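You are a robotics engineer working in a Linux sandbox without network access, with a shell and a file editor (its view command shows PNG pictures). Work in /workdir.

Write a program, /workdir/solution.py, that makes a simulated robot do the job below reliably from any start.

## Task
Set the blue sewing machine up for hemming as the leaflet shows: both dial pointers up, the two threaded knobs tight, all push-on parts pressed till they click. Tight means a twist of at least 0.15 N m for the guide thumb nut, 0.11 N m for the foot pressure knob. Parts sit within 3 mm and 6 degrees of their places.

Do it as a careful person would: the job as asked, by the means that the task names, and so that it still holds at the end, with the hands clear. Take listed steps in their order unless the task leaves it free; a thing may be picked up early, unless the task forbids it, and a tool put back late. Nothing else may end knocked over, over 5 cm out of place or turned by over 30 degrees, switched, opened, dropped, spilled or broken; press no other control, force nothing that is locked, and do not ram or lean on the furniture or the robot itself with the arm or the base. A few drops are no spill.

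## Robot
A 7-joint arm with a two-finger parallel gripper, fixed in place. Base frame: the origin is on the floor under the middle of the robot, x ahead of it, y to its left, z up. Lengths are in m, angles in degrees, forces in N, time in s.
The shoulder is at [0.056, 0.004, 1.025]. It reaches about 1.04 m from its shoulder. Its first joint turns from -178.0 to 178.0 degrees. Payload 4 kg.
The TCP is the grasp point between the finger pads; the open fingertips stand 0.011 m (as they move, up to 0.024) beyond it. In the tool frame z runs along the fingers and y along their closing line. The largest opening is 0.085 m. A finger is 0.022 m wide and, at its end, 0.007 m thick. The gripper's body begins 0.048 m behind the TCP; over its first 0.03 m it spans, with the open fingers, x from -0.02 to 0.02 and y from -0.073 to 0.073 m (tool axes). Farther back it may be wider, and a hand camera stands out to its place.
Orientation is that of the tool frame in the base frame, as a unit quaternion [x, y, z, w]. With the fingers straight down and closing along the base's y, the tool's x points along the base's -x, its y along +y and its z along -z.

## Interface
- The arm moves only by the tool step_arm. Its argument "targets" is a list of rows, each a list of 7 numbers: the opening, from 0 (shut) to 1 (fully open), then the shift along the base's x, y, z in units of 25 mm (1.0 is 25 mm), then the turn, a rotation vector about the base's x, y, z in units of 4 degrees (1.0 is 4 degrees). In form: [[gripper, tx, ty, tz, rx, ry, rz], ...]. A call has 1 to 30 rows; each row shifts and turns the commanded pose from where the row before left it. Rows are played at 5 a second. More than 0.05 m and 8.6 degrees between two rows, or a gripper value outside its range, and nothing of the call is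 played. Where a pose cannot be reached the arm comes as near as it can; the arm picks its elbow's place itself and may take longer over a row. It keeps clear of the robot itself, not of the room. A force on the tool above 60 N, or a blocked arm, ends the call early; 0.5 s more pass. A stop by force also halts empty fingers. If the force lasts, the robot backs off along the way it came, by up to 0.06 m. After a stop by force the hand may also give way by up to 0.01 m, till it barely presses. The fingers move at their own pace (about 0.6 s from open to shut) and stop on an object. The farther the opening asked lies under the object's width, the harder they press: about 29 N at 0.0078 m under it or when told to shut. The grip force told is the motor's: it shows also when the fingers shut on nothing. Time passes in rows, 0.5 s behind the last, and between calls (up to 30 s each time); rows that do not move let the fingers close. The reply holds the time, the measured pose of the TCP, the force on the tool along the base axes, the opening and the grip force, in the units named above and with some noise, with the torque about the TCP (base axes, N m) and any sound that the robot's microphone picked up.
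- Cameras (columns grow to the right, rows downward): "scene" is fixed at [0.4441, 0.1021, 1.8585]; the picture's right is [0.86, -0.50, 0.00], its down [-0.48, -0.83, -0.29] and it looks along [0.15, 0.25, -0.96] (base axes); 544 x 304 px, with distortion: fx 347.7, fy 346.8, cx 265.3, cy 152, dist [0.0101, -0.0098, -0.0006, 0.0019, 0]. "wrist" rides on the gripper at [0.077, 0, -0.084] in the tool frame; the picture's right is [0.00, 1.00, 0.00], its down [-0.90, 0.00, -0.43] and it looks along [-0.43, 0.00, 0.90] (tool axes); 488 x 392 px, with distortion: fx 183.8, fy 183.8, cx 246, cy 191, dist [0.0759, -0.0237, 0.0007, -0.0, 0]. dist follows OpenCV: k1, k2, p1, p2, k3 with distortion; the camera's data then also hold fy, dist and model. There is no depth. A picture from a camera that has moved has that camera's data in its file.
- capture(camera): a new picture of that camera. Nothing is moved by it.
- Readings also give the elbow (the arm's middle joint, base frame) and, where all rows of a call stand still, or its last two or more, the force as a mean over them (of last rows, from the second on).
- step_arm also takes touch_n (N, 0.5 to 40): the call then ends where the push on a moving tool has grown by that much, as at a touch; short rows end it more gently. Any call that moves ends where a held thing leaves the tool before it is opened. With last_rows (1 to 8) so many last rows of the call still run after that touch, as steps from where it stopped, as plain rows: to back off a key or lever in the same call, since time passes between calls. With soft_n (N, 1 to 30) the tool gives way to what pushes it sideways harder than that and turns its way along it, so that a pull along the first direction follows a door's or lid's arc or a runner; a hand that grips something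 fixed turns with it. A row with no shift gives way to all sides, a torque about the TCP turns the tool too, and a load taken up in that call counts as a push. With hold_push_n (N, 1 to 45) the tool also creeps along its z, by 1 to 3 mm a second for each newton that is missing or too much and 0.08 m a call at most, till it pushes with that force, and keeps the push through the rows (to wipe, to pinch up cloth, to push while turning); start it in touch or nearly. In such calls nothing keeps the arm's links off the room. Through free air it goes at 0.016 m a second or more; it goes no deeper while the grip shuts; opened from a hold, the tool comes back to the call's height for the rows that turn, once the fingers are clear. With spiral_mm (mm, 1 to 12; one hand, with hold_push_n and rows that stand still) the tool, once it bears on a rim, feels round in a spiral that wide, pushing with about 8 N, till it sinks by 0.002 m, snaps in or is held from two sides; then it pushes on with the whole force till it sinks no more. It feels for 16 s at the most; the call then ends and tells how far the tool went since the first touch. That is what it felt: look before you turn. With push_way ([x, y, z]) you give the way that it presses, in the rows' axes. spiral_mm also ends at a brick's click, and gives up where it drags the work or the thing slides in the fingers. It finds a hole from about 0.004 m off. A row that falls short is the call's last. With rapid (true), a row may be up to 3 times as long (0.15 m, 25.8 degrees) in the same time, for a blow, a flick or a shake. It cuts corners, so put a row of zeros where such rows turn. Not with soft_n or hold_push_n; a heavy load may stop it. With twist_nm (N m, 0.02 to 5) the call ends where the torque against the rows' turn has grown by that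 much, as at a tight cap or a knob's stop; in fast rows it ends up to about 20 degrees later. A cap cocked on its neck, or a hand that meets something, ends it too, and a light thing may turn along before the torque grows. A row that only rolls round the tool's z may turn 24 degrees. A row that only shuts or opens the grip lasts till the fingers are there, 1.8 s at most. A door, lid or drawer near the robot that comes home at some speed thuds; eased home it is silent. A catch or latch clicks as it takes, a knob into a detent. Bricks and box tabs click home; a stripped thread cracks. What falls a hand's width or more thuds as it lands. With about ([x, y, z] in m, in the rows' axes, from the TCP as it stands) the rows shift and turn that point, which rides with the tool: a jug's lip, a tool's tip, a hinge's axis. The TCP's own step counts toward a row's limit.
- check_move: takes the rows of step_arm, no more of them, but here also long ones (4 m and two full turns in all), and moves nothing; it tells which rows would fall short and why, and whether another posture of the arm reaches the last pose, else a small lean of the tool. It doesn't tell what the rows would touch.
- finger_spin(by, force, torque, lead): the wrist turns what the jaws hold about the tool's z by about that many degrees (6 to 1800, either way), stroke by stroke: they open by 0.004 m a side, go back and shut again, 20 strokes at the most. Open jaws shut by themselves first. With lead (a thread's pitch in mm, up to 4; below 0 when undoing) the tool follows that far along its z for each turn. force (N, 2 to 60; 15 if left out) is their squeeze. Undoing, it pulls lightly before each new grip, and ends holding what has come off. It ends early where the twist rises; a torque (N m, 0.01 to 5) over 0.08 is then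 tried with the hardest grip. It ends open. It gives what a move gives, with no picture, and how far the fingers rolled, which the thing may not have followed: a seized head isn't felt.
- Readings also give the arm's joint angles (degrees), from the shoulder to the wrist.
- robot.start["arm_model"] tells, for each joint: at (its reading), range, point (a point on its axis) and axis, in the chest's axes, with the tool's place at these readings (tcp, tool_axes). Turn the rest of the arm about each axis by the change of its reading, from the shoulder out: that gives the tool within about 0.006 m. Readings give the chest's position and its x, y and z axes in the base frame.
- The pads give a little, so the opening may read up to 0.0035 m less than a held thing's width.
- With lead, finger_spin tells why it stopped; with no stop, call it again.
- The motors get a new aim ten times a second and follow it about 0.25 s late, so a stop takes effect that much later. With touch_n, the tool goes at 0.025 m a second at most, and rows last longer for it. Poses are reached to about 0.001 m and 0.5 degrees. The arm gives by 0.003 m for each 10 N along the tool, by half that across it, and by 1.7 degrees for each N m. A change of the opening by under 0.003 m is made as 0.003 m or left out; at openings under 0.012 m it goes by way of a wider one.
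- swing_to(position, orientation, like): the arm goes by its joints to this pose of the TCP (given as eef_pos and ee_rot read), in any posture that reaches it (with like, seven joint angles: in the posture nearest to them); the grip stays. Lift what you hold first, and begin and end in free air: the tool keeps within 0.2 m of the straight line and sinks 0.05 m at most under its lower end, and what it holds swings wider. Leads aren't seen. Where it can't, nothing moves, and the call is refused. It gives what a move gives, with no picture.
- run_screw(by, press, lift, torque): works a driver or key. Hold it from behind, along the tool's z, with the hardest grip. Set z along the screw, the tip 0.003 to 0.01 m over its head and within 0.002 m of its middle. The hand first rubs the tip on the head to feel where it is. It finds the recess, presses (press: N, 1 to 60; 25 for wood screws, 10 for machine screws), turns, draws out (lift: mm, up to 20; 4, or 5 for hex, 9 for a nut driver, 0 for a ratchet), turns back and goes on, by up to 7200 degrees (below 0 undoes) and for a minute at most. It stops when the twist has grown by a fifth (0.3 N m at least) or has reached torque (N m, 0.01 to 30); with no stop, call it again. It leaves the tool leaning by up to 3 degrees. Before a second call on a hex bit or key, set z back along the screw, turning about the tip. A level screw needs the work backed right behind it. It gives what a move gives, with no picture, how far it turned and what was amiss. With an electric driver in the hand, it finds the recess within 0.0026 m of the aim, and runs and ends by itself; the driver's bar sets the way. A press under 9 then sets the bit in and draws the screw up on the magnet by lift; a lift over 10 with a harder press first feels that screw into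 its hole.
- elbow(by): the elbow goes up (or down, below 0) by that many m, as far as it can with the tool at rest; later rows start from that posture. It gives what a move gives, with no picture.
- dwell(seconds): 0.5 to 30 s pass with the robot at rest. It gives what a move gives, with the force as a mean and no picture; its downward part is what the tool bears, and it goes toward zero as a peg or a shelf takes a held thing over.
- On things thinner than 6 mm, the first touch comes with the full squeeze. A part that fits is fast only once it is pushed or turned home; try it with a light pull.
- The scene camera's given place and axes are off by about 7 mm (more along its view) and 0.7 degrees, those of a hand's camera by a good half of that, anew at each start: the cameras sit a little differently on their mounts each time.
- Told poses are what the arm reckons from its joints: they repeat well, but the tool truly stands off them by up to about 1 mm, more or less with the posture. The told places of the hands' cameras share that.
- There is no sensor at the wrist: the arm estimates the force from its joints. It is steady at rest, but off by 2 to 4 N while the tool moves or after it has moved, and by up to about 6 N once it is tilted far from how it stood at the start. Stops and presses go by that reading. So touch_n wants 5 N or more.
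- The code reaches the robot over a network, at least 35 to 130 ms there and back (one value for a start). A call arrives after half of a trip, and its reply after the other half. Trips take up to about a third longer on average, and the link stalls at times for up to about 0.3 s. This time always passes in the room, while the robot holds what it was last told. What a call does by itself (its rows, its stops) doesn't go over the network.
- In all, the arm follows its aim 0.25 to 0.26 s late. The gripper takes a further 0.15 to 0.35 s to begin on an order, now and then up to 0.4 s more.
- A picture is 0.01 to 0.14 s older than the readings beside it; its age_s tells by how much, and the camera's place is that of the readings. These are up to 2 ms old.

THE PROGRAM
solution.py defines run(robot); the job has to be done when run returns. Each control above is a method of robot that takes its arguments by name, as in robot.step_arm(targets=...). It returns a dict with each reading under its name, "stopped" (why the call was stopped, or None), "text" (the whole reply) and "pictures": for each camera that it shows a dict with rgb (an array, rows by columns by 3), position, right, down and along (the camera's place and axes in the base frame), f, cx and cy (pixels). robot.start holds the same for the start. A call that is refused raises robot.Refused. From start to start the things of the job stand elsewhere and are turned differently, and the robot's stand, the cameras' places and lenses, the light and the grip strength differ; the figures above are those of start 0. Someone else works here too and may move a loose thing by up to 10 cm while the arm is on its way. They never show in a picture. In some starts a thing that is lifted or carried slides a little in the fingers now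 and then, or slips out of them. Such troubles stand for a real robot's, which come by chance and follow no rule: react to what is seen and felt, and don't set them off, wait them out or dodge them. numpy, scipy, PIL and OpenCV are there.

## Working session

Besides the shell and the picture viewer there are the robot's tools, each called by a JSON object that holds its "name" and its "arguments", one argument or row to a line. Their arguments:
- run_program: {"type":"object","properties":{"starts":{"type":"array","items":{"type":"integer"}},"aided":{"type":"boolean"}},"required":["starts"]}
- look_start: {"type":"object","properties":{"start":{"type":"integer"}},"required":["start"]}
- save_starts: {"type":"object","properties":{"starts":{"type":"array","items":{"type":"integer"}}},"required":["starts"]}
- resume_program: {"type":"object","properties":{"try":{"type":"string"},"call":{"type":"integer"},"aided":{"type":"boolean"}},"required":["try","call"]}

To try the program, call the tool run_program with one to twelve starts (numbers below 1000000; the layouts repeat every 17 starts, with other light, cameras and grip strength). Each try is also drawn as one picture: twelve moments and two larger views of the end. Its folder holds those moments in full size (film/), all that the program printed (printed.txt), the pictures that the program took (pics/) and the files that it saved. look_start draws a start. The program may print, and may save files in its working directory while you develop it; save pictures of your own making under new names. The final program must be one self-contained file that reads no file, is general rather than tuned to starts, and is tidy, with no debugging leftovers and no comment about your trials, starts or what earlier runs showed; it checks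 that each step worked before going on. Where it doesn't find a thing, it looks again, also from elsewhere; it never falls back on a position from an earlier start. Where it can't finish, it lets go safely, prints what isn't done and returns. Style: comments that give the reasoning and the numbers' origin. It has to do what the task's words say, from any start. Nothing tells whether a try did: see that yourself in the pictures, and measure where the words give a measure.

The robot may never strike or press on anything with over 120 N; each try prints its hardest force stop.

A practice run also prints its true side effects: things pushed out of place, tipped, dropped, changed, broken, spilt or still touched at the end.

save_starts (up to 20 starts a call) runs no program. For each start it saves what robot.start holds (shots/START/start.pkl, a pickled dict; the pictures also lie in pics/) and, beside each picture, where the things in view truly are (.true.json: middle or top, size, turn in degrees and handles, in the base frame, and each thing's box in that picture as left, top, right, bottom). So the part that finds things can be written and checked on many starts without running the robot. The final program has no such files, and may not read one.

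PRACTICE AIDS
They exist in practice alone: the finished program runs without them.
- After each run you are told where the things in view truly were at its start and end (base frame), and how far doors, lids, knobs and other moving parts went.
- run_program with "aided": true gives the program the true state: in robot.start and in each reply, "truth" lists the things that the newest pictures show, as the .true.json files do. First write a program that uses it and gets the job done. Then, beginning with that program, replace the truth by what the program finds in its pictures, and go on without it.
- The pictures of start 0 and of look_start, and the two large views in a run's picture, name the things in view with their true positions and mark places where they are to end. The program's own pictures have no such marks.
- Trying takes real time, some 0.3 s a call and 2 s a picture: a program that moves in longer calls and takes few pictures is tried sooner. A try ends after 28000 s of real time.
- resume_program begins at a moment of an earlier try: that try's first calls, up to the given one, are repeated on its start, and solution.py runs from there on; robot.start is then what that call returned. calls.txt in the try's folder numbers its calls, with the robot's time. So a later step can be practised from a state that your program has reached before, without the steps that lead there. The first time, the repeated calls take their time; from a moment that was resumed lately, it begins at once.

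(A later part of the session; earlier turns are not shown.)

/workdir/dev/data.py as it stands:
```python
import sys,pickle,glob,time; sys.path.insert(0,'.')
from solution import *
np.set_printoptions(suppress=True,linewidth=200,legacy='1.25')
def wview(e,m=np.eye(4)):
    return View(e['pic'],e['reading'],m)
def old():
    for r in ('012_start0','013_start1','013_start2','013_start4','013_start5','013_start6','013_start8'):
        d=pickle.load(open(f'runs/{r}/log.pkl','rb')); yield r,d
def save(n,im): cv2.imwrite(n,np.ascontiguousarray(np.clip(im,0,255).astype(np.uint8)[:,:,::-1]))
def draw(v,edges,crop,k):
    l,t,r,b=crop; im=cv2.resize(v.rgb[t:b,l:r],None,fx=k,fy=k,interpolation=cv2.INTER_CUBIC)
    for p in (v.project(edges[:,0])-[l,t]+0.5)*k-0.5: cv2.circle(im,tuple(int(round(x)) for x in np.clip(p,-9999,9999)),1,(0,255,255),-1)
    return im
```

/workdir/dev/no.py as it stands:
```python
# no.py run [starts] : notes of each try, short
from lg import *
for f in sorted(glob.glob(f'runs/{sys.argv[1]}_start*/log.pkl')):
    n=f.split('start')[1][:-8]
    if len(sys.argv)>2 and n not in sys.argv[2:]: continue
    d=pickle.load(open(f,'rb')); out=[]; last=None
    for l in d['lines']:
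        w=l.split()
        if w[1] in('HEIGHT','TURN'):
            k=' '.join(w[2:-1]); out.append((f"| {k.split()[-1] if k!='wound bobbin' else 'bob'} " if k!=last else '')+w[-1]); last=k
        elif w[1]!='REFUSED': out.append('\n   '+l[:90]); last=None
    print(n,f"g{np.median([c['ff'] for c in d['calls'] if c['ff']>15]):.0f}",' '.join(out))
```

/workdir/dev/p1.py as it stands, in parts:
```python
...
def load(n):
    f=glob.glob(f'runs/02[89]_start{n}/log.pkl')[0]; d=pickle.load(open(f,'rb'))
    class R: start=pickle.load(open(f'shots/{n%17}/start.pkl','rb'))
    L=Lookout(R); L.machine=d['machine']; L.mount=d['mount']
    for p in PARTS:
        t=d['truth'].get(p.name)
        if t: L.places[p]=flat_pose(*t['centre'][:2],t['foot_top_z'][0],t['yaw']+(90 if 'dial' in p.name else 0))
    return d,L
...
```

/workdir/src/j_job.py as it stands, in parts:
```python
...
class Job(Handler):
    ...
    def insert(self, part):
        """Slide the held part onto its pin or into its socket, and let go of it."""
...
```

{"name": "run_program", "arguments": {
  "starts": [63,64,65,66,67,68,69,70,71,72,73,74],
  "aided": true
}}

```text
start 63: the program ran to its end; ended at 1940 s after 1058 calls; force stops 0; side effects: none; picture: runs/040_start63/film.png
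truly, at the start (base frame, m): bobbin case middle [0.512, 0.524, 0.747], turned -163.0 degrees; wound bobbin middle [0.386, 0.307, 0.746], turned 92.0 degrees; hem guide middle [0.349, 0.405, 0.748], turned 92.0 degrees; top cover middle [0.348, 0.115, 0.746], turned -99.0 degrees; spool felt middle [0.574, 0.354, 0.754], turned -91.0 degrees; hemming thread spool middle [0.639, 0.176, 0.768], turned 81.0 degrees; bare steel bobbin middle [0.434, -0.144, 0.746], turned -4.0 degrees; bobbin cover middle [0.576, 0.42, 0.758], turned -91.0 degrees; guide thumb nut middle [0.468, 0.342, 0.745], turned 85.0 degrees; stitch dial middle [0.717, -0.101, 0.749], turned 57.0 degrees; length dial middle [0.346, -0.157, 0.749], turned 55.0 degrees; small handwheel middle [0.53, -0.081, 0.751], turned -56.0 degrees; foot pressure knob middle [0.338, 0.263, 0.749], turned -175.0 degrees; thread guide post middle [0.641, 0.424, 0.766], turned -91.0 degrees; tension wheel middle [0.408, -0.071, 0.747], turned 113.0 degrees; spool pin middle [0.639, 0.354, 0.791], turned -91.0 degrees
truly, at the end (base frame, m): hem guide middle [0.454, 0.18, 0.803], turned -90.0 degrees; top cover middle [0.535, 0.109, 0.951], turned -90.0 degrees; hemming thread spool middle [0.535, 0.084, 0.993], turned 141.0 degrees; bare steel bobbin middle [0.535, 0.02, 0.964], turned -4.0 degrees; bobbin cover middle [0.456, 0.25, 0.797], turned -90.0 degrees; guide thumb nut middle [0.454, 0.178, 0.803], turned 125.0 degrees; stitch dial middle [0.481, 0.033, 0.906], turned -90.0 degrees; length dial middle [0.481, 0.033, 0.838], turned -90.0 degrees; small handwheel middle [0.532, -0.018, 0.906], turned -180.0 degrees; foot pressure knob middle [0.532, 0.251, 0.954], turned 155.0 degrees; thread guide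 post middle [0.535, 0.2, 0.966], turned -92.0 degrees; tension wheel middle [0.535, 0.153, 0.965], turned 114.0 degrees; spool cap middle [0.534, 0.085, 1.029], turned 122.0 degrees
spool cap: it slipped out of the fingers
The machine is set up.

start 64: the program ran to its end; ended at 1930 s after 1052 calls; force stops 0; side effects: none; picture: runs/040_start64/film.png
truly, at the start (base frame, m): bobbin case middle [0.395, 0.575, 0.747], turned 60.0 degrees; wound bobbin middle [0.436, 0.152, 0.746], turned 113.0 degrees; hem guide middle [0.213, 0.35, 0.748], turned 88.0 degrees; top cover middle [0.42, 0.078, 0.746], turned -48.0 degrees; spool felt middle [0.408, 0.331, 0.754], turned -45.0 degrees; hemming thread spool middle [0.609, -0.088, 0.768], turned -65.0 degrees; bare steel bobbin middle [0.647, -0.162, 0.746], turned 175.0 degrees; bobbin cover middle [0.362, 0.378, 0.758], turned -45.0 degrees; guide thumb nut middle [0.585, 0.485, 0.745], turned 74.0 degrees; stitch dial middle [0.669, -0.056, 0.749], turned -118.0 degrees; length dial middle [0.713, 0.013, 0.749], turned -155.0 degrees; small handwheel middle [0.774, 0.21, 0.751], turned -15.0 degrees; foot pressure knob middle [0.632, 0.358, 0.749], turned -21.0 degrees; thread guide post middle [0.405, 0.427, 0.766], turned -45.0 degrees; tension wheel middle [0.557, 0.035, 0.747], turned -15.0 degrees; spool pin middle [0.454, 0.378, 0.791], turned -45.0 degrees
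truly, at the end (base frame, m): hem guide middle [0.512, 0.201, 0.803], turned -45.0 degrees; top cover middle [0.619, 0.208, 0.951], turned -45.0 degrees; hemming thread spool middle [0.637, 0.191, 0.993], turned 145.0 degrees; bare steel bobbin middle [0.683, 0.145, 0.964], turned 175.0 degrees; bobbin cover middle [0.464, 0.252, 0.797], turned 135.0 degrees; guide thumb nut middle [0.513, 0.199, 0.803], turned 116.0 degrees; stitch dial middle [0.635, 0.116, 0.906], turned -45.0 degrees; length dial middle [0.634, 0.114, 0.838], turned -45.0 degrees; small handwheel middle [0.707, 0.116, 0.906], turned -135.0 degrees; foot pressure knob middle [0.517, 0.306, 0.954], turned -7.0 degrees; thread guide post middle [0.555, 0.272, 0.966], turned -45.0 degrees; tension wheel middle [0.588, 0.239, 0.965], turned -90.0 degrees; spool cap middle [0.636, 0.191, 1.029], turned -88.0 degrees; pin rack middle [0.4, 0.374, 0.749], turned -45.0 degrees
The machine is set up.

start 65: the program ran to its end; ended at 1961 s after 1025 calls; force stops 0; side effects: none; picture: runs/040_start65/film.png
truly, at the start (base frame, m): bobbin case middle [0.321, -0.377, 0.747], turned -8.0 degrees; wound bobbin middle [0.31, -0.306, 0.746], turned 146.0 degrees; hem guide middle [0.26, -0.179, 0.748], turned -2.0 degrees; top cover middle [0.249, -0.342, 0.746], turned -88.0 degrees; spool felt middle [0.336, -0.072, 0.754], turned -92.0 degrees; hemming thread spool middle [0.585, -0.551, 0.768], turned 54.0 degrees; bare steel bobbin middle [0.288, -0.617, 0.746], turned -103.0 degrees; bobbin cover middle [0.338, -0.006, 0.758], turned -92.0 degrees; guide thumb nut middle [0.338, -0.179, 0.745], turned -174.0 degrees; stitch dial middle [0.643, -0.328, 0.749],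 turned 85.0 degrees; length dial middle [0.37, -0.488, 0.749], turned 112.0 degrees; small handwheel middle [0.282, -0.546, 0.751], turned -86.0 degrees; foot pressure knob middle [0.576, -0.439, 0.749], turned -135.0 degrees; thread guide post middle [0.403, -0.003, 0.766], turned -92.0 degrees; tension wheel middle [0.5, -0.5, 0.747], turned -165.0 degrees; spool pin middle [0.401, -0.073, 0.791], turned -92.0 degrees
truly, at the end (base frame, m): hem guide middle [0.404, -0.27, 0.803], turned -90.0 degrees; top cover middle [0.486, -0.34, 0.951], turned -90.0 degrees; spool felt middle [0.486, -0.365, 0.963], turned 73.0 degrees; hemming thread spool middle [0.485, -0.365, 0.993], turned -6.0 degrees; bare steel bobbin middle [0.486, -0.43, 0.964], turned -163.0 degrees; bobbin cover middle [0.406, -0.2, 0.797], turned 90.0 degrees; guide thumb nut middle [0.404, -0.272, 0.803], turned 152.0 degrees; stitch dial middle [0.431, -0.417, 0.906], turned -90.0 degrees; length dial middle [0.431, -0.417, 0.838], turned -90.0 degrees; small handwheel middle [0.482, -0.468, 0.906], turned 0.0 degrees; foot pressure knob middle [0.482, -0.199, 0.954], turned 98.0 degrees; thread guide post middle [0.485, -0.25, 0.966], turned -136.0 degrees; tension wheel middle [0.485, -0.297, 0.965], turned 60.0 degrees; spool cap middle [0.485, -0.365, 1.029], turned -18.0 degrees
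hem guide: the fingers did not get hold of it
The machine is set up.

start 66: the program ran to its end; ended at 2095 s after 1088 calls; force stops 0; side effects: none; picture: runs/040_start66/film.png
truly, at the start (base frame, m): bobbin case middle [0.442, 0.425, 0.747], turned 28.0 degrees; hem guide middle [0.37, 0.276, 0.748], turned -149.0 degrees; top cover middle [0.339, 0.053, 0.746], turned -79.0 degrees; spool felt middle [0.5, 0.257, 0.754], turned -88.0 degrees; hemming thread spool middle [0.662, -0.096, 0.768], turned -177.0 degrees; bare steel bobbin middle [0.46, -0.278, 0.746], turned 109.0 degrees; bobbin cover middle [0.497, 0.323, 0.758], turned -88.0 degrees; guide thumb nut middle [0.361, -0.183, 0.745], turned 24.0 degrees; stitch dial middle [0.729, -0.112, 0.749], turned 155.0 degrees; length dial middle [0.429, -0.193, 0.749], turned 0.0 degrees; small handwheel middle [0.516, -0.216, 0.751], turned -102.0 degrees; foot pressure knob middle [0.31, -0.252, 0.749], turned 82.0 degrees; thread guide post middle [0.562, 0.331, 0.766], turned -88.0 degrees; tension wheel middle [0.361, -0.13, 0.747], turned -49.0 degrees; leaflet middle [0.884, 0.11, 1.043], turned -90.0 degrees
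truly, at the end (base frame, m): hem guide middle [0.455, 0.08, 0.803], turned -90.0 degrees; top cover middle [0.535, 0.009, 0.951], turned -90.0 degrees; hemming thread spool middle [0.535, -0.015, 0.993], turned -177.0 degrees; bare steel bobbin middle [0.535, -0.08, 0.964], turned 108.0 degrees; bobbin cover middle [0.456, 0.15, 0.797], turned 90.0 degrees; guide thumb nut middle [0.454, 0.078, 0.803], turned -90.0 degrees; stitch dial middle [0.481, -0.068, 0.906], turned -90.0 degrees; length dial middle [0.481, -0.068, 0.838], turned -90.0 degrees; small handwheel middle [0.532, -0.118, 0.906], turned -180.0 degrees; foot pressure knob middle [0.532, 0.151, 0.955], turned -130.0 degrees; thread guide post middle [0.535, 0.1, 0.966], turned -87.0 degrees; tension wheel middle [0.535, 0.053, 0.965], turned -138.0 degrees; spool cap middle [0.535, -0.015, 1.029], turned 111.0 degrees; leaflet middle [0.884, 0.11, 1.043], turned -90.0 degrees
The machine is set up.

start 67: the program ran to its end; ended at 2160 s after 1145 calls; force stops 0; side effects: none; picture: runs/040_start67/film.png
truly, at the start (base frame, m): bobbin case middle [0.565, 0.425, 0.747], turned -134.0 degrees; wound bobbin middle [0.221, 0.43, 0.746], turned -20.0 degrees; hem guide middle [0.187, 0.314, 0.748], turned 143.0 degrees; top cover middle [0.392, 0.183, 0.746], turned -53.0 degrees; spool felt middle [0.382, 0.401, 0.754], turned -48.0 degrees; hemming thread spool middle [0.486, 0.065, 0.768], turned 14.0 degrees; bare steel bobbin middle [0.608, 0.058, 0.746], turned 100.0 degrees; bobbin cover middle [0.338, 0.45, 0.758], turned -48.0 degrees; guide thumb nut middle [0.239, 0.249, 0.745], turned 67.0 degrees; stitch dial middle [0.65, 0.337, 0.749], turned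 -179.0 degrees; length dial middle [0.755, 0.272, 0.749], turned 105.0 degrees; small handwheel middle [0.846, 0.148, 0.751], turned -49.0 degrees; foot pressure knob middle [0.682, 0.081, 0.749], turned 7.0 degrees; thread guide post middle [0.383, 0.497, 0.766], turned -48.0 degrees; tension wheel middle [0.686, -0.043, 0.747], turned 154.0 degrees; spool pin middle [0.429, 0.445, 0.791], turned -48.0 degrees
truly, at the end (base frame, m): hem guide middle [0.477, 0.236, 0.803], turned -45.0 degrees; top cover middle [0.584, 0.244, 0.951], turned -45.0 degrees; spool felt middle [0.601, 0.227, 0.963], turned 41.0 degrees; hemming thread spool middle [0.601, 0.226, 0.993], turned -136.0 degrees; bare steel bobbin middle [0.647, 0.181, 0.964], turned -79.0 degrees; bobbin cover middle [0.429, 0.287, 0.797], turned 135.0 degrees; guide thumb nut middle [0.478, 0.235, 0.803], turned 161.0 degrees; stitch dial middle [0.6, 0.151, 0.906], turned -45.0 degrees; length dial middle [0.6, 0.151, 0.838], turned -45.0 degrees; small handwheel middle [0.672, 0.151, 0.906], turned -135.0 degrees; foot pressure knob middle [0.482, 0.342, 0.954], turned -94.0 degrees; thread guide post middle [0.52, 0.308, 0.966], turned -49.0 degrees; tension wheel middle [0.553, 0.274, 0.965], turned 169.0 degrees; spool cap middle [0.601, 0.226, 1.029], turned 25.0 degrees
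top cover: it was not where it had been seen
The machine is set up.

start 68: the program ran to its end; ended at 2070 s after 1113 calls; force stops 0; side effects: none; picture: runs/040_start68/film.png
truly, at the start (base frame, m): bobbin case middle [0.5, 0.193, 0.747], turned -52.0 degrees; wound bobbin middle [0.316, 0.232, 0.746], turned -114.0 degrees; hem guide middle [0.282, 0.324, 0.748], turned -43.0 degrees; top cover middle [0.442, 0.152, 0.746], turned -45.0 degrees; spool felt middle [0.361, 0.395, 0.754], turned -45.0 degrees; hemming thread spool middle [0.757, 0.159, 0.768], turned -158.0 degrees; bare steel bobbin middle [0.621, 0.072, 0.746], turned 153.0 degrees; bobbin cover middle [0.314, 0.442, 0.758], turned -45.0 degrees; guide thumb nut middle [0.614, 0.414, 0.745], turned -27.0 degrees; stitch dial middle [0.649, 0.008, 0.749], turned -11.0 degrees; length dial middle [0.703, 0.099, 0.749], turned -109.0 degrees; small handwheel middle [0.825, 0.207, 0.751], turned 77.0 degrees; foot pressure knob middle [0.366, 0.284, 0.749], turned -101.0 degrees; thread guide post middle [0.356, 0.491, 0.766], turned -45.0 degrees; tension wheel middle [0.35, 0.156, 0.747], turned 55.0 degrees; spool pin middle [0.406, 0.442, 0.791], turned -45.0 degrees
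truly, at the end (base frame, m): hem guide middle [0.512, 0.271, 0.803], turned -45.0 degrees; top cover middle [0.619, 0.279, 0.951], turned -45.0 degrees; spool felt middle [0.637, 0.261, 0.963], turned -134.0 degrees; hemming thread spool middle [0.637, 0.262, 0.993], turned 97.0 degrees; bare steel bobbin middle [0.683, 0.216, 0.964], turned -28.0 degrees; bobbin cover middle [0.464, 0.322, 0.797], turned 135.0 degrees; guide thumb nut middle [0.513, 0.27, 0.803], turned 29.0 degrees; stitch dial middle [0.635, 0.186, 0.906], turned -45.0 degrees; length dial middle [0.632, 0.183, 0.837], turned -45.0 degrees; small handwheel middle [0.707, 0.187, 0.906], turned -135.0 degrees; foot pressure knob middle [0.517, 0.377, 0.955], turned 179.0 degrees; thread guide post middle [0.555, 0.343, 0.966], turned -45.0 degrees; tension wheel middle [0.588, 0.31, 0.965], turned -125.0 degrees; spool cap middle [0.637, 0.262, 1.029], turned -150.0 degrees
The machine is set up.

start 69: the program ran to its end; ended at 2052 s after 1114 calls; force stops 0; side effects: none; picture: runs/040_start69/film.png
truly, at the start (base frame, m): bobbin case middle [0.272, 0.641, 0.747], turned -111.0 degrees; wound bobbin middle [0.116, 0.405, 0.746], turned -151.0 degrees; hem guide middle [0.061, 0.329, 0.748], turned 165.0 degrees; top cover middle [0.288, 0.307, 0.746], turned -3.0 degrees; spool felt middle [0.12, 0.492, 0.754], turned -12.0 degrees; hemming thread spool middle [0.551, 0.577, 0.768], turned -22.0 degrees; bare steel bobbin middle [0.683, 0.282, 0.746], turned 57.0 degrees; bobbin cover middle [0.055, 0.506, 0.758], turned -12.0 degrees; guide thumb nut middle [0.454, 0.36, 0.745], turned -140.0 degrees; stitch dial middle [0.58, 0.46, 0.749], turned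 73.0 degrees; length dial middle [0.675, 0.444, 0.749], turned 116.0 degrees; small handwheel middle [0.582, 0.664, 0.751], turned -126.0 degrees; foot pressure knob middle [0.356, 0.376, 0.749], turned 166.0 degrees; thread guide post middle [0.064, 0.57, 0.766], turned -12.0 degrees; tension wheel middle [0.538, 0.385, 0.747], turned 67.0 degrees; spool pin middle [0.132, 0.556, 0.791], turned -12.0 degrees
truly, at the end (base frame, m): hem guide middle [0.32, 0.453, 0.803], turned 0.0 degrees; top cover middle [0.391, 0.535, 0.951], turned 0.0 degrees; hemming thread spool middle [0.415, 0.535, 0.993], turned -174.0 degrees; bare steel bobbin middle [0.48, 0.535, 0.964], turned 145.0 degrees; bobbin cover middle [0.25, 0.456, 0.797], turned -180.0 degrees; guide thumb nut middle [0.322, 0.454, 0.803], turned -151.0 degrees; stitch dial middle [0.468, 0.481, 0.906], turned 0.0 degrees; length dial middle [0.467, 0.481, 0.838], turned 0.0 degrees; small handwheel middle [0.518, 0.532, 0.906], turned -90.0 degrees; foot pressure knob middle [0.249, 0.532, 0.954], turned -126.0 degrees; thread guide post middle [0.3, 0.535, 0.966], turned -11.0 degrees; tension wheel middle [0.347, 0.535, 0.965], turned -23.0 degrees; spool cap middle [0.415, 0.535, 1.029], turned 128.0 degrees
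The machine is set up.

start 70: the program ran to its end; ended at 2009 s after 1049 calls; force stops 0; side effects: none; picture: runs/040_start70/film.png
truly, at the start (base frame, m): bobbin case middle [0.676, -0.115, 0.747], turned 28.0 degrees; wound bobbin middle [0.265, -0.351, 0.746], turned 118.0 degrees; hem guide middle [0.536, -0.086, 0.748], turned -107.0 degrees; top cover middle [0.202, -0.288, 0.746], turned -133.0 degrees; spool felt middle [0.593, -0.306, 0.754], turned -113.0 degrees; hemming thread spool middle [0.288, -0.679, 0.768], turned -70.0 degrees; bare steel bobbin middle [0.191, -0.53, 0.746], turned -46.0 degrees; bobbin cover middle [0.619, -0.245, 0.758], turned -113.0 degrees; guide thumb nut middle [0.31, -0.15, 0.745], turned 120.0 degrees; stitch dial middle [0.279, -0.585, 0.749], turned -37.0 degrees; length dial middle [0.106, -0.58, 0.749], turned 4.0 degrees; small handwheel middle [0.483, -0.543, 0.751], turned -65.0 degrees; foot pressure knob middle [0.123, -0.492, 0.749], turned 117.0 degrees; thread guide post middle [0.681, -0.266, 0.766], turned -113.0 degrees; tension wheel middle [0.31, -0.296, 0.747], turned -70.0 degrees; spool pin middle [0.653, -0.33, 0.791], turned -113.0 degrees
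truly, at the end (base frame, m): hem guide middle [0.377, -0.335, 0.803], turned -134.0 degrees; top cover middle [0.384, -0.443, 0.951], turned -135.0 degrees; spool felt middle [0.367, -0.46, 0.963], turned -67.0 degrees; hemming thread spool middle [0.368, -0.461, 0.993], turned -70.0 degrees; bare steel bobbin middle [0.322, -0.506, 0.964], turned -136.0 degrees; bobbin cover middle [0.429, -0.287, 0.797], turned -135.0 degrees; guide thumb nut middle [0.376, -0.337, 0.803], turned -4.0 degrees; stitch dial middle [0.292, -0.458, 0.906], turned -135.0 degrees; length dial middle [0.291, -0.458, 0.838], turned -135.0 degrees; small handwheel middle [0.293, -0.53, 0.906], turned -45.0 degrees; foot pressure knob middle [0.483, -0.34, 0.954], turned 134.0 degrees; thread guide post middle [0.449, -0.378, 0.966], turned -113.0 degrees; tension wheel middle [0.416, -0.412, 0.965], turned 26.0 degrees; spool cap middle [0.368, -0.461, 1.029], turned -133.0 degrees
The machine is set up.

start 71: the program ran to its end; ended at 2061 s after 1035 calls; force stops 0; side effects: none; picture: runs/040_start71/film.png
truly, at the start (base frame, m): bobbin case middle [0.31, 0.59, 0.747], turned 103.0 degrees; wound bobbin middle [0.671, 0.384, 0.746], turned -95.0 degrees; hem guide middle [0.247, 0.33, 0.748], turned -177.0 degrees; top cover middle [0.442, 0.152, 0.746], turned -45.0 degrees; spool felt middle [0.396, 0.41, 0.754], turned -25.0 degrees; hemming thread spool middle [0.576, 0.067, 0.768], turned -87.0 degrees; bare steel bobbin middle [0.584, 0.001, 0.746], turned 144.0 degrees; bobbin cover middle [0.336, 0.438, 0.758], turned -25.0 degrees; guide thumb nut middle [0.402, 0.103, 0.745], turned -134.0 degrees; stitch dial middle [0.85, 0.134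, 0.749], turned 105.0 degrees; length dial middle [0.693, 0.025, 0.749], turned -65.0 degrees; small handwheel middle [0.803, 0.308, 0.751], turned 106.0 degrees; foot pressure knob middle [0.375, 0.288, 0.749], turned -31.0 degrees; thread guide post middle [0.359, 0.499, 0.766], turned -25.0 degrees; tension wheel middle [0.735, 0.071, 0.747], turned -157.0 degrees; spool pin middle [0.423, 0.469, 0.791], turned -25.0 degrees
truly, at the end (base frame, m): hem guide middle [0.512, 0.271, 0.803], turned -45.0 degrees; top cover middle [0.62, 0.278, 0.951], turned -45.0 degrees; spool felt middle [0.637, 0.262, 0.963], turned 51.0 degrees; hemming thread spool middle [0.637, 0.262, 0.993], turned 123.0 degrees; bare steel bobbin middle [0.683, 0.216, 0.964], turned -36.0 degrees; bobbin cover middle [0.464, 0.322, 0.797], turned 135.0 degrees; guide thumb nut middle [0.513, 0.27, 0.803], turned 84.0 degrees; stitch dial middle [0.635, 0.186, 0.906], turned -45.0 degrees; length dial middle [0.635, 0.186, 0.838], turned -45.0 degrees; small handwheel middle [0.707, 0.187, 0.906], turned 45.0 degrees; foot pressure knob middle [0.517, 0.377, 0.954], turned 76.0 degrees; thread guide post middle [0.555, 0.343, 0.966], turned -25.0 degrees; tension wheel middle [0.588, 0.31, 0.965], turned 128.0 degrees; spool cap middle [0.637, 0.262, 1.029], turned 70.0 degrees
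The machine is set up.

start 72: the program ran to its end; ended at 1881 s after 1046 calls; force stops 0; side effects: none; picture: runs/040_start72/film.png
truly, at the start (base frame, m): bobbin case middle [0.357, 0.036, 0.747], turned -74.0 degrees; wound bobbin middle [0.705, 0.085, 0.746], turned 3.0 degrees; hem guide middle [0.372, -0.049, 0.748], turned 32.0 degrees; top cover middle [0.37, -0.305, 0.746], turned -90.0 degrees; spool felt middle [0.618, -0.098, 0.754], turned -111.0 degrees; hemming thread spool middle [0.406, -0.552, 0.768], turned 69.0 degrees; bare steel bobbin middle [0.31, -0.557, 0.746], turned 123.0 degrees; bobbin cover middle [0.642, -0.036, 0.758], turned -111.0 degrees; guide thumb nut middle [0.537, 0.075, 0.745], turned 44.0 degrees; stitch dial middle [0.49, -0.549, 0.749], turned 83.0 degrees; length dial middle [0.57, -0.58, 0.749], turned 73.0 degrees; small handwheel middle [0.703, -0.485, 0.751], turned 142.0 degrees; foot pressure knob middle [0.431, -0.336, 0.749], turned -24.0 degrees; thread guide post middle [0.704, -0.055, 0.766], turned -111.0 degrees; tension wheel middle [0.383, -0.456, 0.747], turned 70.0 degrees; spool pin middle [0.68, -0.12, 0.791], turned -111.0 degrees
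truly, at the end (base frame, m): hem guide middle [0.504, -0.27, 0.803], turned -91.0 degrees; top cover middle [0.586, -0.341, 0.951], turned -90.0 degrees; spool felt middle [0.585, -0.365, 0.963], turned -4.0 degrees; hemming thread spool middle [0.585, -0.365, 0.993], turned -170.0 degrees; bare steel bobbin middle [0.586, -0.43, 0.964], turned -116.0 degrees; bobbin cover middle [0.506, -0.2, 0.797], turned -90.0 degrees; guide thumb nut middle [0.504, -0.272, 0.803], turned 131.0 degrees; stitch dial middle [0.531, -0.417, 0.906], turned -90.0 degrees; length dial middle [0.531, -0.417, 0.838], turned -90.0 degrees; small handwheel middle [0.582, -0.468, 0.906], turned -180.0 degrees; foot pressure knob middle [0.582, -0.199, 0.954], turned 66.0 degrees; thread guide post middle [0.585, -0.25, 0.966], turned -112.0 degrees; tension wheel middle [0.585, -0.297, 0.965], turned 85.0 degrees; spool cap middle [0.584, -0.365, 1.029], turned 132.0 degrees
bobbin case: the fingers did not get hold of it
The machine is set up.

start 73: the program ran to its end; ended at 3913 s after 2101 calls; force stops 0; side effects: none; picture: runs/040_start73/film.png
truly, at the start (base frame, m): bobbin case middle [0.613, -0.312, 0.747], turned -133.0 degrees; wound bobbin middle [0.784, -0.088, 0.746], turned -81.0 degrees; hem guide middle [0.563, 0.046, 0.748], turned -35.0 degrees; top cover middle [0.386, -0.063, 0.746], turned -122.0 degrees; spool felt middle [0.636, -0.134, 0.754], turned -154.0 degrees; hemming thread spool middle [0.394, -0.602, 0.768], turned 170.0 degrees; bare steel bobbin middle [0.229, -0.232, 0.746], turned 50.0 degrees; bobbin cover middle [0.696, -0.105, 0.758], turned -154.0 degrees; guide thumb nut middle [0.606, -0.233, 0.745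], turned 53.0 degrees; stitch dial middle [0.575, -0.37, 0.749], turned 71.0 degrees; length dial middle [0.154, -0.316, 0.749], turned -87.0 degrees; small handwheel middle [0.237, -0.457, 0.751], turned -140.0 degrees; foot pressure knob middle [0.498, -0.438, 0.749], turned 65.0 degrees; thread guide post middle [0.729, -0.161, 0.766], turned -154.0 degrees; tension wheel middle [0.257, -0.356, 0.747], turned 153.0 degrees; spool pin middle [0.666, -0.192, 0.791], turned -154.0 degrees
truly, at the end (base frame, m): hem guide middle [0.448, -0.194, 0.803], turned -135.0 degrees; top cover middle [0.455, -0.302, 0.951], turned -135.0 degrees; spool felt middle [0.439, -0.318, 0.963], turned -154.0 degrees; hemming thread spool middle [0.439, -0.319, 0.993], turned 168.0 degrees; bare steel bobbin middle [0.393, -0.364, 0.964], turned 169.0 degrees; bobbin cover middle [0.499, -0.146, 0.797], turned -135.0 degrees; guide thumb nut middle [0.606, -0.233, 0.745], turned 53.0 degrees; stitch dial middle [0.363, -0.317, 0.906], turned -135.0 degrees; length dial middle [0.363, -0.317, 0.838], turned -135.0 degrees; small handwheel middle [0.363, -0.389, 0.906], turned -45.0 degrees; foot pressure knob middle [0.554, -0.199, 0.955], turned 12.0 degrees; thread guide post middle [0.52, -0.237, 0.966], turned -154.0 degrees; tension wheel middle [0.486, -0.27, 0.965], turned 138.0 degrees; spool cap middle [0.439, -0.319, 1.029], turned -81.0 degrees; leaflet middle [0.773, -0.477, 1.043], turned -135.0 degrees
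wound bobbin: it was not where it had been seen
guide thumb nut: the fingers met something above it
guide thumb nut: the fingers met something above it
guide thumb nut: the fingers met something above it
guide thumb nut: the hand cannot get at it
guide thumb nut: the hand cannot get at it
guide thumb nut: the hand cannot get at it
guide thumb nut: the hand cannot get at it
guide thumb nut: the hand cannot get at it
FAILED guide thumb nut
The machine is set up.

start 74: the program ran to its end; ended at 1947 s after 1033 calls; force stops 0; side effects: none; picture: runs/040_start74/film.png
truly, at the start (base frame, m): bobbin case middle [0.274, 0.448, 0.747], turned 118.0 degrees; wound bobbin middle [0.681, 0.261, 0.746], turned -21.0 degrees; hem guide middle [0.431, 0.646, 0.748], turned 38.0 degrees; top cover middle [0.31, 0.237, 0.746], turned 80.0 degrees; spool felt middle [0.495, 0.468, 0.754], turned -108.0 degrees; hemming thread spool middle [0.69, 0.042, 0.768], turned 95.0 degrees; bare steel bobbin middle [0.587, 0.006, 0.746], turned -147.0 degrees; bobbin cover middle [0.515, 0.531, 0.758], turned -108.0 degrees; guide thumb nut middle [0.639, 0.342, 0.745], turned 153.0 degrees; stitch dial middle [0.486, 0.014, 0.749], turned 146.0 degrees; length dial middle [0.352, 0.029, 0.749], turned -136.0 degrees; small handwheel middle [0.437, -0.071, 0.751], turned -43.0 degrees; foot pressure knob middle [0.339, -0.036, 0.749], turned 170.0 degrees; thread guide post middle [0.578, 0.516, 0.766], turned -108.0 degrees; tension wheel middle [0.389, 0.148, 0.747], turned 107.0 degrees; spool pin middle [0.557, 0.449, 0.791], turned -108.0 degrees
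truly, at the end (base frame, m): hem guide middle [0.453, 0.28, 0.803], turned -89.0 degrees; top cover middle [0.535, 0.209, 0.951], turned -90.0 degrees; hemming thread spool middle [0.535, 0.186, 0.993], turned -56.0 degrees; bare steel bobbin middle [0.535, 0.121, 0.964], turned 62.0 degrees; bobbin cover middle [0.456, 0.35, 0.797], turned -90.0 degrees; guide thumb nut middle [0.454, 0.278, 0.803], turned -15.0 degrees; stitch dial middle [0.481, 0.133, 0.906], turned -90.0 degrees; length dial middle [0.481, 0.133, 0.838], turned -90.0 degrees; small handwheel middle [0.532, 0.082, 0.906], turned -180.0 degrees; foot pressure knob middle [0.532, 0.351, 0.954], turned -80.0 degrees; thread guide post middle [0.535, 0.3, 0.966], turned -108.0 degrees; tension wheel middle [0.535, 0.253, 0.965], turned 16.0 degrees; spool cap middle [0.536, 0.186, 1.029], turned 49.0 degrees; leaflet middle [0.884, 0.31, 1.043], turned -90.0 degrees
The machine is set up.
```

```bash
cd /workdir && export OMP_NUM_THREADS=1 OPENBLAS_NUM_THREADS=1; sed -i 's/l\[:90\]/l[:130]/' dev/no.py; python3 dev/no.py 040 2>&1 | cut -c1-220; python3 dev/lg.py 040 68 length 'insert$|press|feel|check' | cut -c1-200 | tail -32
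```

```text
63 g34 | case 0.7 | bob 0.1 | guide 0.0 | nut 6.5 0.4 0.3 | dial 5.4 | dial -1.8 | cover 0.4 | knob 6.6 0.7 0.6 
   1830 TROUBLE spool cap it slipped out of the fingers 
   1871 SIGHT spool cap 4 [122 177   7] t0 s0.79 | [  5  23 230] t133 s0.13 
   1871 ACCEPT spool cap [122 177   7] t0 s0.79 truth None
64 g32 | case -0.3 | bob -0.4 | guide -1.2 | nut 5.8 -0.2 -0.3 | dial -3.0 | dial -3.3 | cover -0.6 | knob 5.8 -0.2 -0.0
65 g30 | case -0.2 | bob -0.2 
   361 TROUBLE hem guide the fingers did not get hold of it 
   419 SIGHT hem guide 4 [-234 -233    8] t0 s0.69 | [-228 -204    8] t0 s0.37 
   419 ACCEPT hem guide [-234 -233    8] t0 s0.69 truth (array([-234, -234,    8]), 0) | guide -0.1 | nut 6.0 -0.1 -0.2 | dial -0.5 | dial -0.5 | cover -0.3 | knob 6.2 0.1 -0.0
66 g40 | case -0.2 | bob -0.1 | guide -0.5 | nut 5.9 -0.1 -0.3 | dial -0.7 | dial -0.5 | cover -0.3 | knob 5.8 -0.2 1.0
67 g43 | case 0.5 | bob 0.7 | guide 0.4 | nut 6.7 0.8 0.9 | dial -0.1 | dial -0.7 
   1031 TROUBLE top cover it was not where it had been seen 
   1101 SIGHT top cover 4 [-165 -214    6] t0 s0.85 | [-232 -203    6] t0 s0.56 
   1101 ACCEPT top cover [-165 -214    6] t0 s0.85 truth (array([-166, -215,    7]), 0) | cover 0.5 | knob 6.8 0.8 2.2 0.7 0.8
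68 g27 | case 0.4 | bob 0.1 | guide -0.9 | nut 6.2 0.1 0.1 | dial 0.0 | dial 2.6 | cover -0.1 | knob 6.3 0.7 0.7
69 g41 | case 0.2 | bob 0.2 | guide 0.1 | nut 6.3 0.3 0.3 | dial 0.8 | dial 2.9 | cover 0.1 | knob 6.4 0.4 0.4
70 g34 | case -0.1 | bob -0.3 | guide -0.2 | nut 5.6 0.0 -0.4 -0.1 | dial 7.5 | dial 1.2 | cover -0.5 | knob 6.0 -0.2 0.2
71 g44 | case 0.0 | bob -0.0 | guide -0.3 | nut 6.0 -0.0 -0.0 | dial -0.2 | dial 0.6 | cover -0.1 | knob 6.1 0.3 0.2
72 g34 
   194 TROUBLE bobbin case the fingers did not get hold of it 
   224 SIGHT bobbin case 4 [-349 -174    7] t0 s0.77 | [-338 -195   15] t90 s0.12 
   224 ACCEPT bobbin case [-349 -174    7] t0 s0.77 truth (array([-349, -174,    8]), 0) | case -0.0 | bob -0.6 | guide -1.2 | nut 5.6 -0.2 -0.2 | dial 0.2 | dial 0.5 | cover -0.5 | knob 5.7 0.0 -0.2
73 g43 | case 0.5 
   305 TROUBLE wound bobbin it was not where it had been seen 
   340 SIGHT wound bobbin 4 [-364  143    6] t0 s0.83 | [-342  135   10] t90 s0.06 
   340 ACCEPT wound bobbin [-364  143    6] t0 s0.83 truth (array([-365,  142,    7]), 0) | bob -0.1 | guide 0.1 
   542 TROUBLE guide thumb nut the fingers met something above it 
   585 SIGHT guide thumb nut 4 [-157   59    5] t0 s0.69 | [-130  -46   66] t90 s0.23 
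   634 SIGHT guide thumb nut 4 [-156   59    5] t0 s0.65 | [-134   57   11] t90 s0.08 
   634 ACCEPT guide thumb nut [-156   59    5] t0 s0.67 truth (array([-156,   58,    6]), 0) 
   652 TROUBLE guide thumb nut the fingers met something above it 
   696 SIGHT guide thumb nut 4 [-157   59    5] t0 s0.66 | [-94 -75  66] t90 s0.22 
   747 SIGHT guide thumb nut 4 [-157   58    5] t0 s0.68 | [-135   58   11] t90 s0.07 
   780 SIGHT guide thumb nut 4 [-103  -82   66] t90 s0.12 | [-78 -81  66] t90 s0.08 
   819 SIGHT guide thumb nut 4 [-127  -46   66] t90 s0.12 
   953 SIGHT guide thumb nut 15 [-159   58   11] t90 s0.29 | [-319   26   15] t90 s0.20 
   1021 SIGHT guide thumb nut 4 [-337   20   11] t90 s0.09 | [-313   12   23] t90 s0.09 
   1021 ACCEPT guide thumb nut [-157   58    5] t0 s0.68 truth (array([-156,   58,    6]), 0) 
   1053 TROUBLE guide thumb nut the fingers met something above it 
   1097 SIGHT guide thumb nut 4 [-159   58   11] t90 s0.24 | [-139  -46   66] t90 s0.20 
   1145 SIGHT guide thumb nut 4 [-166   56   11] t90 s0.19 
   1185 SIGHT guide thumb nut 4 [-154  -46   66] t90 s0.12 | [-126  -46   66] t90 s0.10 
   1216 SIGHT guide thumb nut 4 [-78 -81  66] t90 s0.08 | [-102  -62   66] t90 s0.05 
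   1353 SIGHT guide thumb nut 15 [-160   59   11] t90 s0.29 | [-312    1   15] t90 s0.14 
   1353 ACCEPT guide thumb nut [-166   57   11] t90 s0.22 truth (array([-156,   58,    6]), 0) 
   1353 MOVE spool felt 
   1424 TROUBLE guide thumb nut the hand cannot get at it 
   1473 SIGHT guide thumb nut 4 [-160   62   11] t90 s0.24 | [-94 -76  66] t90 s0.20 
   1522 SIGHT guide thumb nut 4 [-149   54   11] t90 s0.31 | [-177   60   11] t90 s0.06 
   1555 SIGHT guide thumb nut 4 [-95 -80  66] t90 s0.07 
   1600 SIGHT guide thumb nut 4 [-249    5   23] t90 s0.17 
   1732 SIGHT guide thumb nut 15 [-160   58   11] t90 s0.28 | [-246   11   15] t90 s0.23 
   1732 ACCEPT guide thumb nut [-149   54   11] t90 s0.29 truth (array([-156,   58,    6]), 0) 
   1732 TROUBLE guide thumb nut the hand cannot get at it 
   1806 SIGHT guide thumb nut 4 [-159   62   11] t90 s0.24 | [-93 -76  66] t90 s0.21 
   1856 SIGHT guide thumb nut 4 [-166   56   11] t90 s0.21 | [-153   75   11] t90 s0.03 
   1889 SIGHT guide thumb nut 4 [-96 -62  66] t90 s0.06 | [-82 -81  66] t90 s0.06 
   1929 SIGHT guide thumb nut 4 [-155  -46   66] t90 s0.11 | [-128  -46   66] t90 s0.11 
   2070 SIGHT guide thumb nut 15 [-246   11   15] t90 s0.21 | [-318   29   15] t90 s0.15 
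   2136 SIGHT guide thumb nut 4 [-254    0   15] t90 s0.13 | [-234    8   11] t90 s0.08 
   2136 ACCEPT guide thumb nut [-248    9    3] t71 s0.22 truth (array([-156,   58,    6]), 0) 
   2136 TROUBLE guide thumb nut the hand cannot get at it 
   2175 SIGHT guide thumb nut 4 [-161   58   11] t90 s0.28 | [-246   11   15] t90 s0.19 
   2226 SIGHT guide thumb nut 4 [-149   54   11] t90 s0.27 | [-176   57   11] t90 s0.05 
   2262 SIGHT guide thumb nut 4 [-227   14   15] t90 s0.14 | [-252   10   17] t0 s0.09 
   2374 SIGHT guide thumb nut 15 [-160   58   11] t90 s0.26 | [-246   11   15] t90 s0.19 
   2443 SIGHT guide thumb nut 4 [-252    6   15] t90 s0.16 | [-227   14   15] t90 s0.13 
   2443 ACCEPT guide thumb nut [-149   54   11] t90 s0.29 truth (array([-156,   58,    6]), 0) 
   2443 TROUBLE guide thumb nut the hand cannot get at it 
   2492 SIGHT guide thumb nut 4 [-94 -76  66] t90 s0.22 | [-143  -46   66] t90 s0.19 
   2533 SIGHT guide thumb nut 4 [-85 -81  66] t90 s0.07 | [-102  -62   66] t90 s0.05 
   2571 SIGHT guide thumb nut 4 [-134  -46   66] t90 s0.12 
   2600 SIGHT guide thumb nut 4 [-58 -81  66] t90 s0.09 | [-68 -63  66] t90 s0.03 
   2736 SIGHT guide thumb nut 15 [-160   58   11] t90 s0.28 | [-246   11   15] t90 s0.20 
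   2815 SIGHT guide thumb nut 4 [-165   55   11] t90 s0.21 
   2851 SIGHT guide thumb nut 4 [-250   13   15] t90 s0.15 | [-227   14   15] t90 s0.12 
   2885 SIGHT guide thumb nut 4 [-311   -2   15] t90 s0.11 | [-288  -11   15] t90 s0.03 
   2885 ACCEPT guide thumb nut [-165   55   11] t90 s0.24 truth (array([-156,   58,    6]), 0) 
   2885 TROUBLE guide thumb nut the hand cannot get at it | dial 5.0 | dial -2.8 | cover 0.0 | knob 6.3 0.1 0.9
74 g34 | case -0.0 | bob -0.0 | guide -0.0 | nut 6.0 0.1 0.3 | dial -2.2 | dial -0.5 | cover -0.1 | knob 6.3 0.0 -0.1
   pic28 (array([ 76. , -90.1,  98.9]), 1, 90)
943 insert st1 touch=15.130727575266253 [ 78.1 -90.6 100.4] F [-1 -3 -1] Tz-0.13 g43.3 
944 insert st1 touch=16 [ 78.2 -90.6 101.8] F [-1 -3 -1] Tz-0.19 g43.3 
946 insert st6 touch=7 [ 78.1 -74.1 101.3] F [ 0 -3 -1] Tz0.08 g43.3 stop 6: touch
948 insert st5 hold_=12 [ 78.1 -73.9 101.3] F [ -2 -12   0] Tz0.17 g43.3 
949 insert st5 hold_=20 [ 78.1 -73.7 101.2] F [ -3 -19   2] Tz0.21 g43.3 
951 insert st5 hold_=27 [ 78.  -69.8 101.3] F [ -6 -25   3] Tz0.18 g43.3 heard: snap
952 insert st4 hold_=1 [ 77.9 -69.8 101.4] F [ 0  1 -2] Tz0.09 g43.3 
954 insert st1  [ 78.3 -70.6 101.6] F [ 0 -2 -1] Tz0.13 g48.4 heard: pop
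955 insert st2  [  77.8 -109.7  100. ] F [ 0 -1  0] Tz-0.08 g48.4 
   pic29 (array([ 75.3, -58.3,  97.9]), 0, 100)
```

```bash
cd /workdir && export OMP_NUM_THREADS=1 OPENBLAS_NUM_THREADS=1 && python3 dev/lg.py 040 73 nut 'pick$' 0 1060 | cut -c1-200 | tail -32; python3 dev/lg.py 034 39 nut 'pick$' | cut -c1-200 | tail -12; cat > /tmp/q.py <<'EOF'
import sys; sys.path.insert(0,'dev')
from lg import *
import collections
cnt=collections.Counter()
for f in sorted(glob.glob('runs/03[245]_start*/log.pkl')+glob.glob('runs/040_start*/log.pkl')):
    C=pickle.load(open(f,'rb'))['calls']
    for c in C:
        for m in re.findall(r'heard: ([a-z, ]+)',c['text']):
            cnt[m,c['part'] if 'pop' in m else '']+=1
            if 'pop' in m: print(f,c['t'],c['part'],c['stack'])
print(cnt)
EOF
python3 /tmp/q.py
```

```text
539 pick st1  [-157.2   63.3   85.2] F [0 1 0] Tz0.01 g32.9 
   pic29 (array([-156.3,   58.3,    5.7]), -172, 0)
542 pick st3 touch=13.547722557505166 [-156.8   62.9   72.9] F [-2  1  1] Tz0.11 g32.9 stop 2: touch
640 pick st1  [-106.9  -33.9  274.6] F [1 0 0] Tz-0.20 g32.5 
   pic38 (array([-156.3,   58.3,    5.7]), -172, 0)
652 pick st3 touch=14.367479433117735 [-156.4   63.4   72.7] F [-1  0  1] Tz0.18 g32.5 stop 2: touch
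1030 pick st1  [-268.9  -66.8   84.4] F [ 0 -1 -1] Tz-0.06 g33.5 
   pic70 (array([-156.3,   58.3,    5.7]), -172, 0)
1053 pick st3 touch=14.71172427686237 [-156.5   62.9   72.7] F [-2 -1  2] Tz0.16 g33.5 stop 2: touch
387 pick st1  [-156.6   63.5   84.5] F [ 0 -2  0] Tz0.06 g32.8 
   pic22 (array([-155.8,   58.3,    5. ]), -172, 0)
389 pick st3  [-156.7   64.7   52.9] F [-1  1  1] Tz0.17 g32.8 stops so far: 1, the hardest at 60 N stop 3: the force on the tool passed its limit at 60 N (the readings are 
   pic23 (array([-155.8,   58.3,    5. ]), -172, 0)
410 pick st3  [-157.    68.4   42.4] F [ 1 -1  2] Tz0.15 g32.8 stops so far: 1, the hardest at 60 N
411 pick st1  [-156.    69.1   40. ] F [1 0 2] Tz-0.08 g32.8 stops so far: 1, the hardest at 60 N
412 pick st3 touch=8 [-156.9   68.4   29.6] F [ 0 -2  4] Tz0.09 g32.8 stops so far: 1, the hardest at 60 N
413 pick st1  [-156.9   68.4   30.5] F [ 0 -2  4] Tz-0.03 g22.4 stops so far: 1, the hardest at 60 N
414 pick st3  [-157.2   68.7   85.2] F [ 0 -2 -1] Tz0.02 g22.4 stops so far: 1, the hardest at 60 N
runs/034_start38/log.pkl 785.5 length dial s/insert
runs/034_start40/log.pkl 856.0 length dial s/insert
runs/035_start50/log.pkl 2761.7 spool pin s/get_clear/put_down/travel
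runs/040_start64/log.pkl 904.6 length dial s/insert
runs/040_start68/log.pkl 953.5 length dial s/insert
runs/040_start70/log.pkl 1036.1 length dial s/insert
Counter({('snap', ''): 298, ('thud', ''): 35, ('snap stopped in row ', ''): 30, ('thud stopped', ''): 10, ('snap stops so far', ''): 7, ('pop', 'length dial'): 5, ('thud, thud', ''): 4, ('thud stopped in row ', ''): 2, ('pop', 'spool pin'): 1, ('thud, thud, thud', ''): 1})
```

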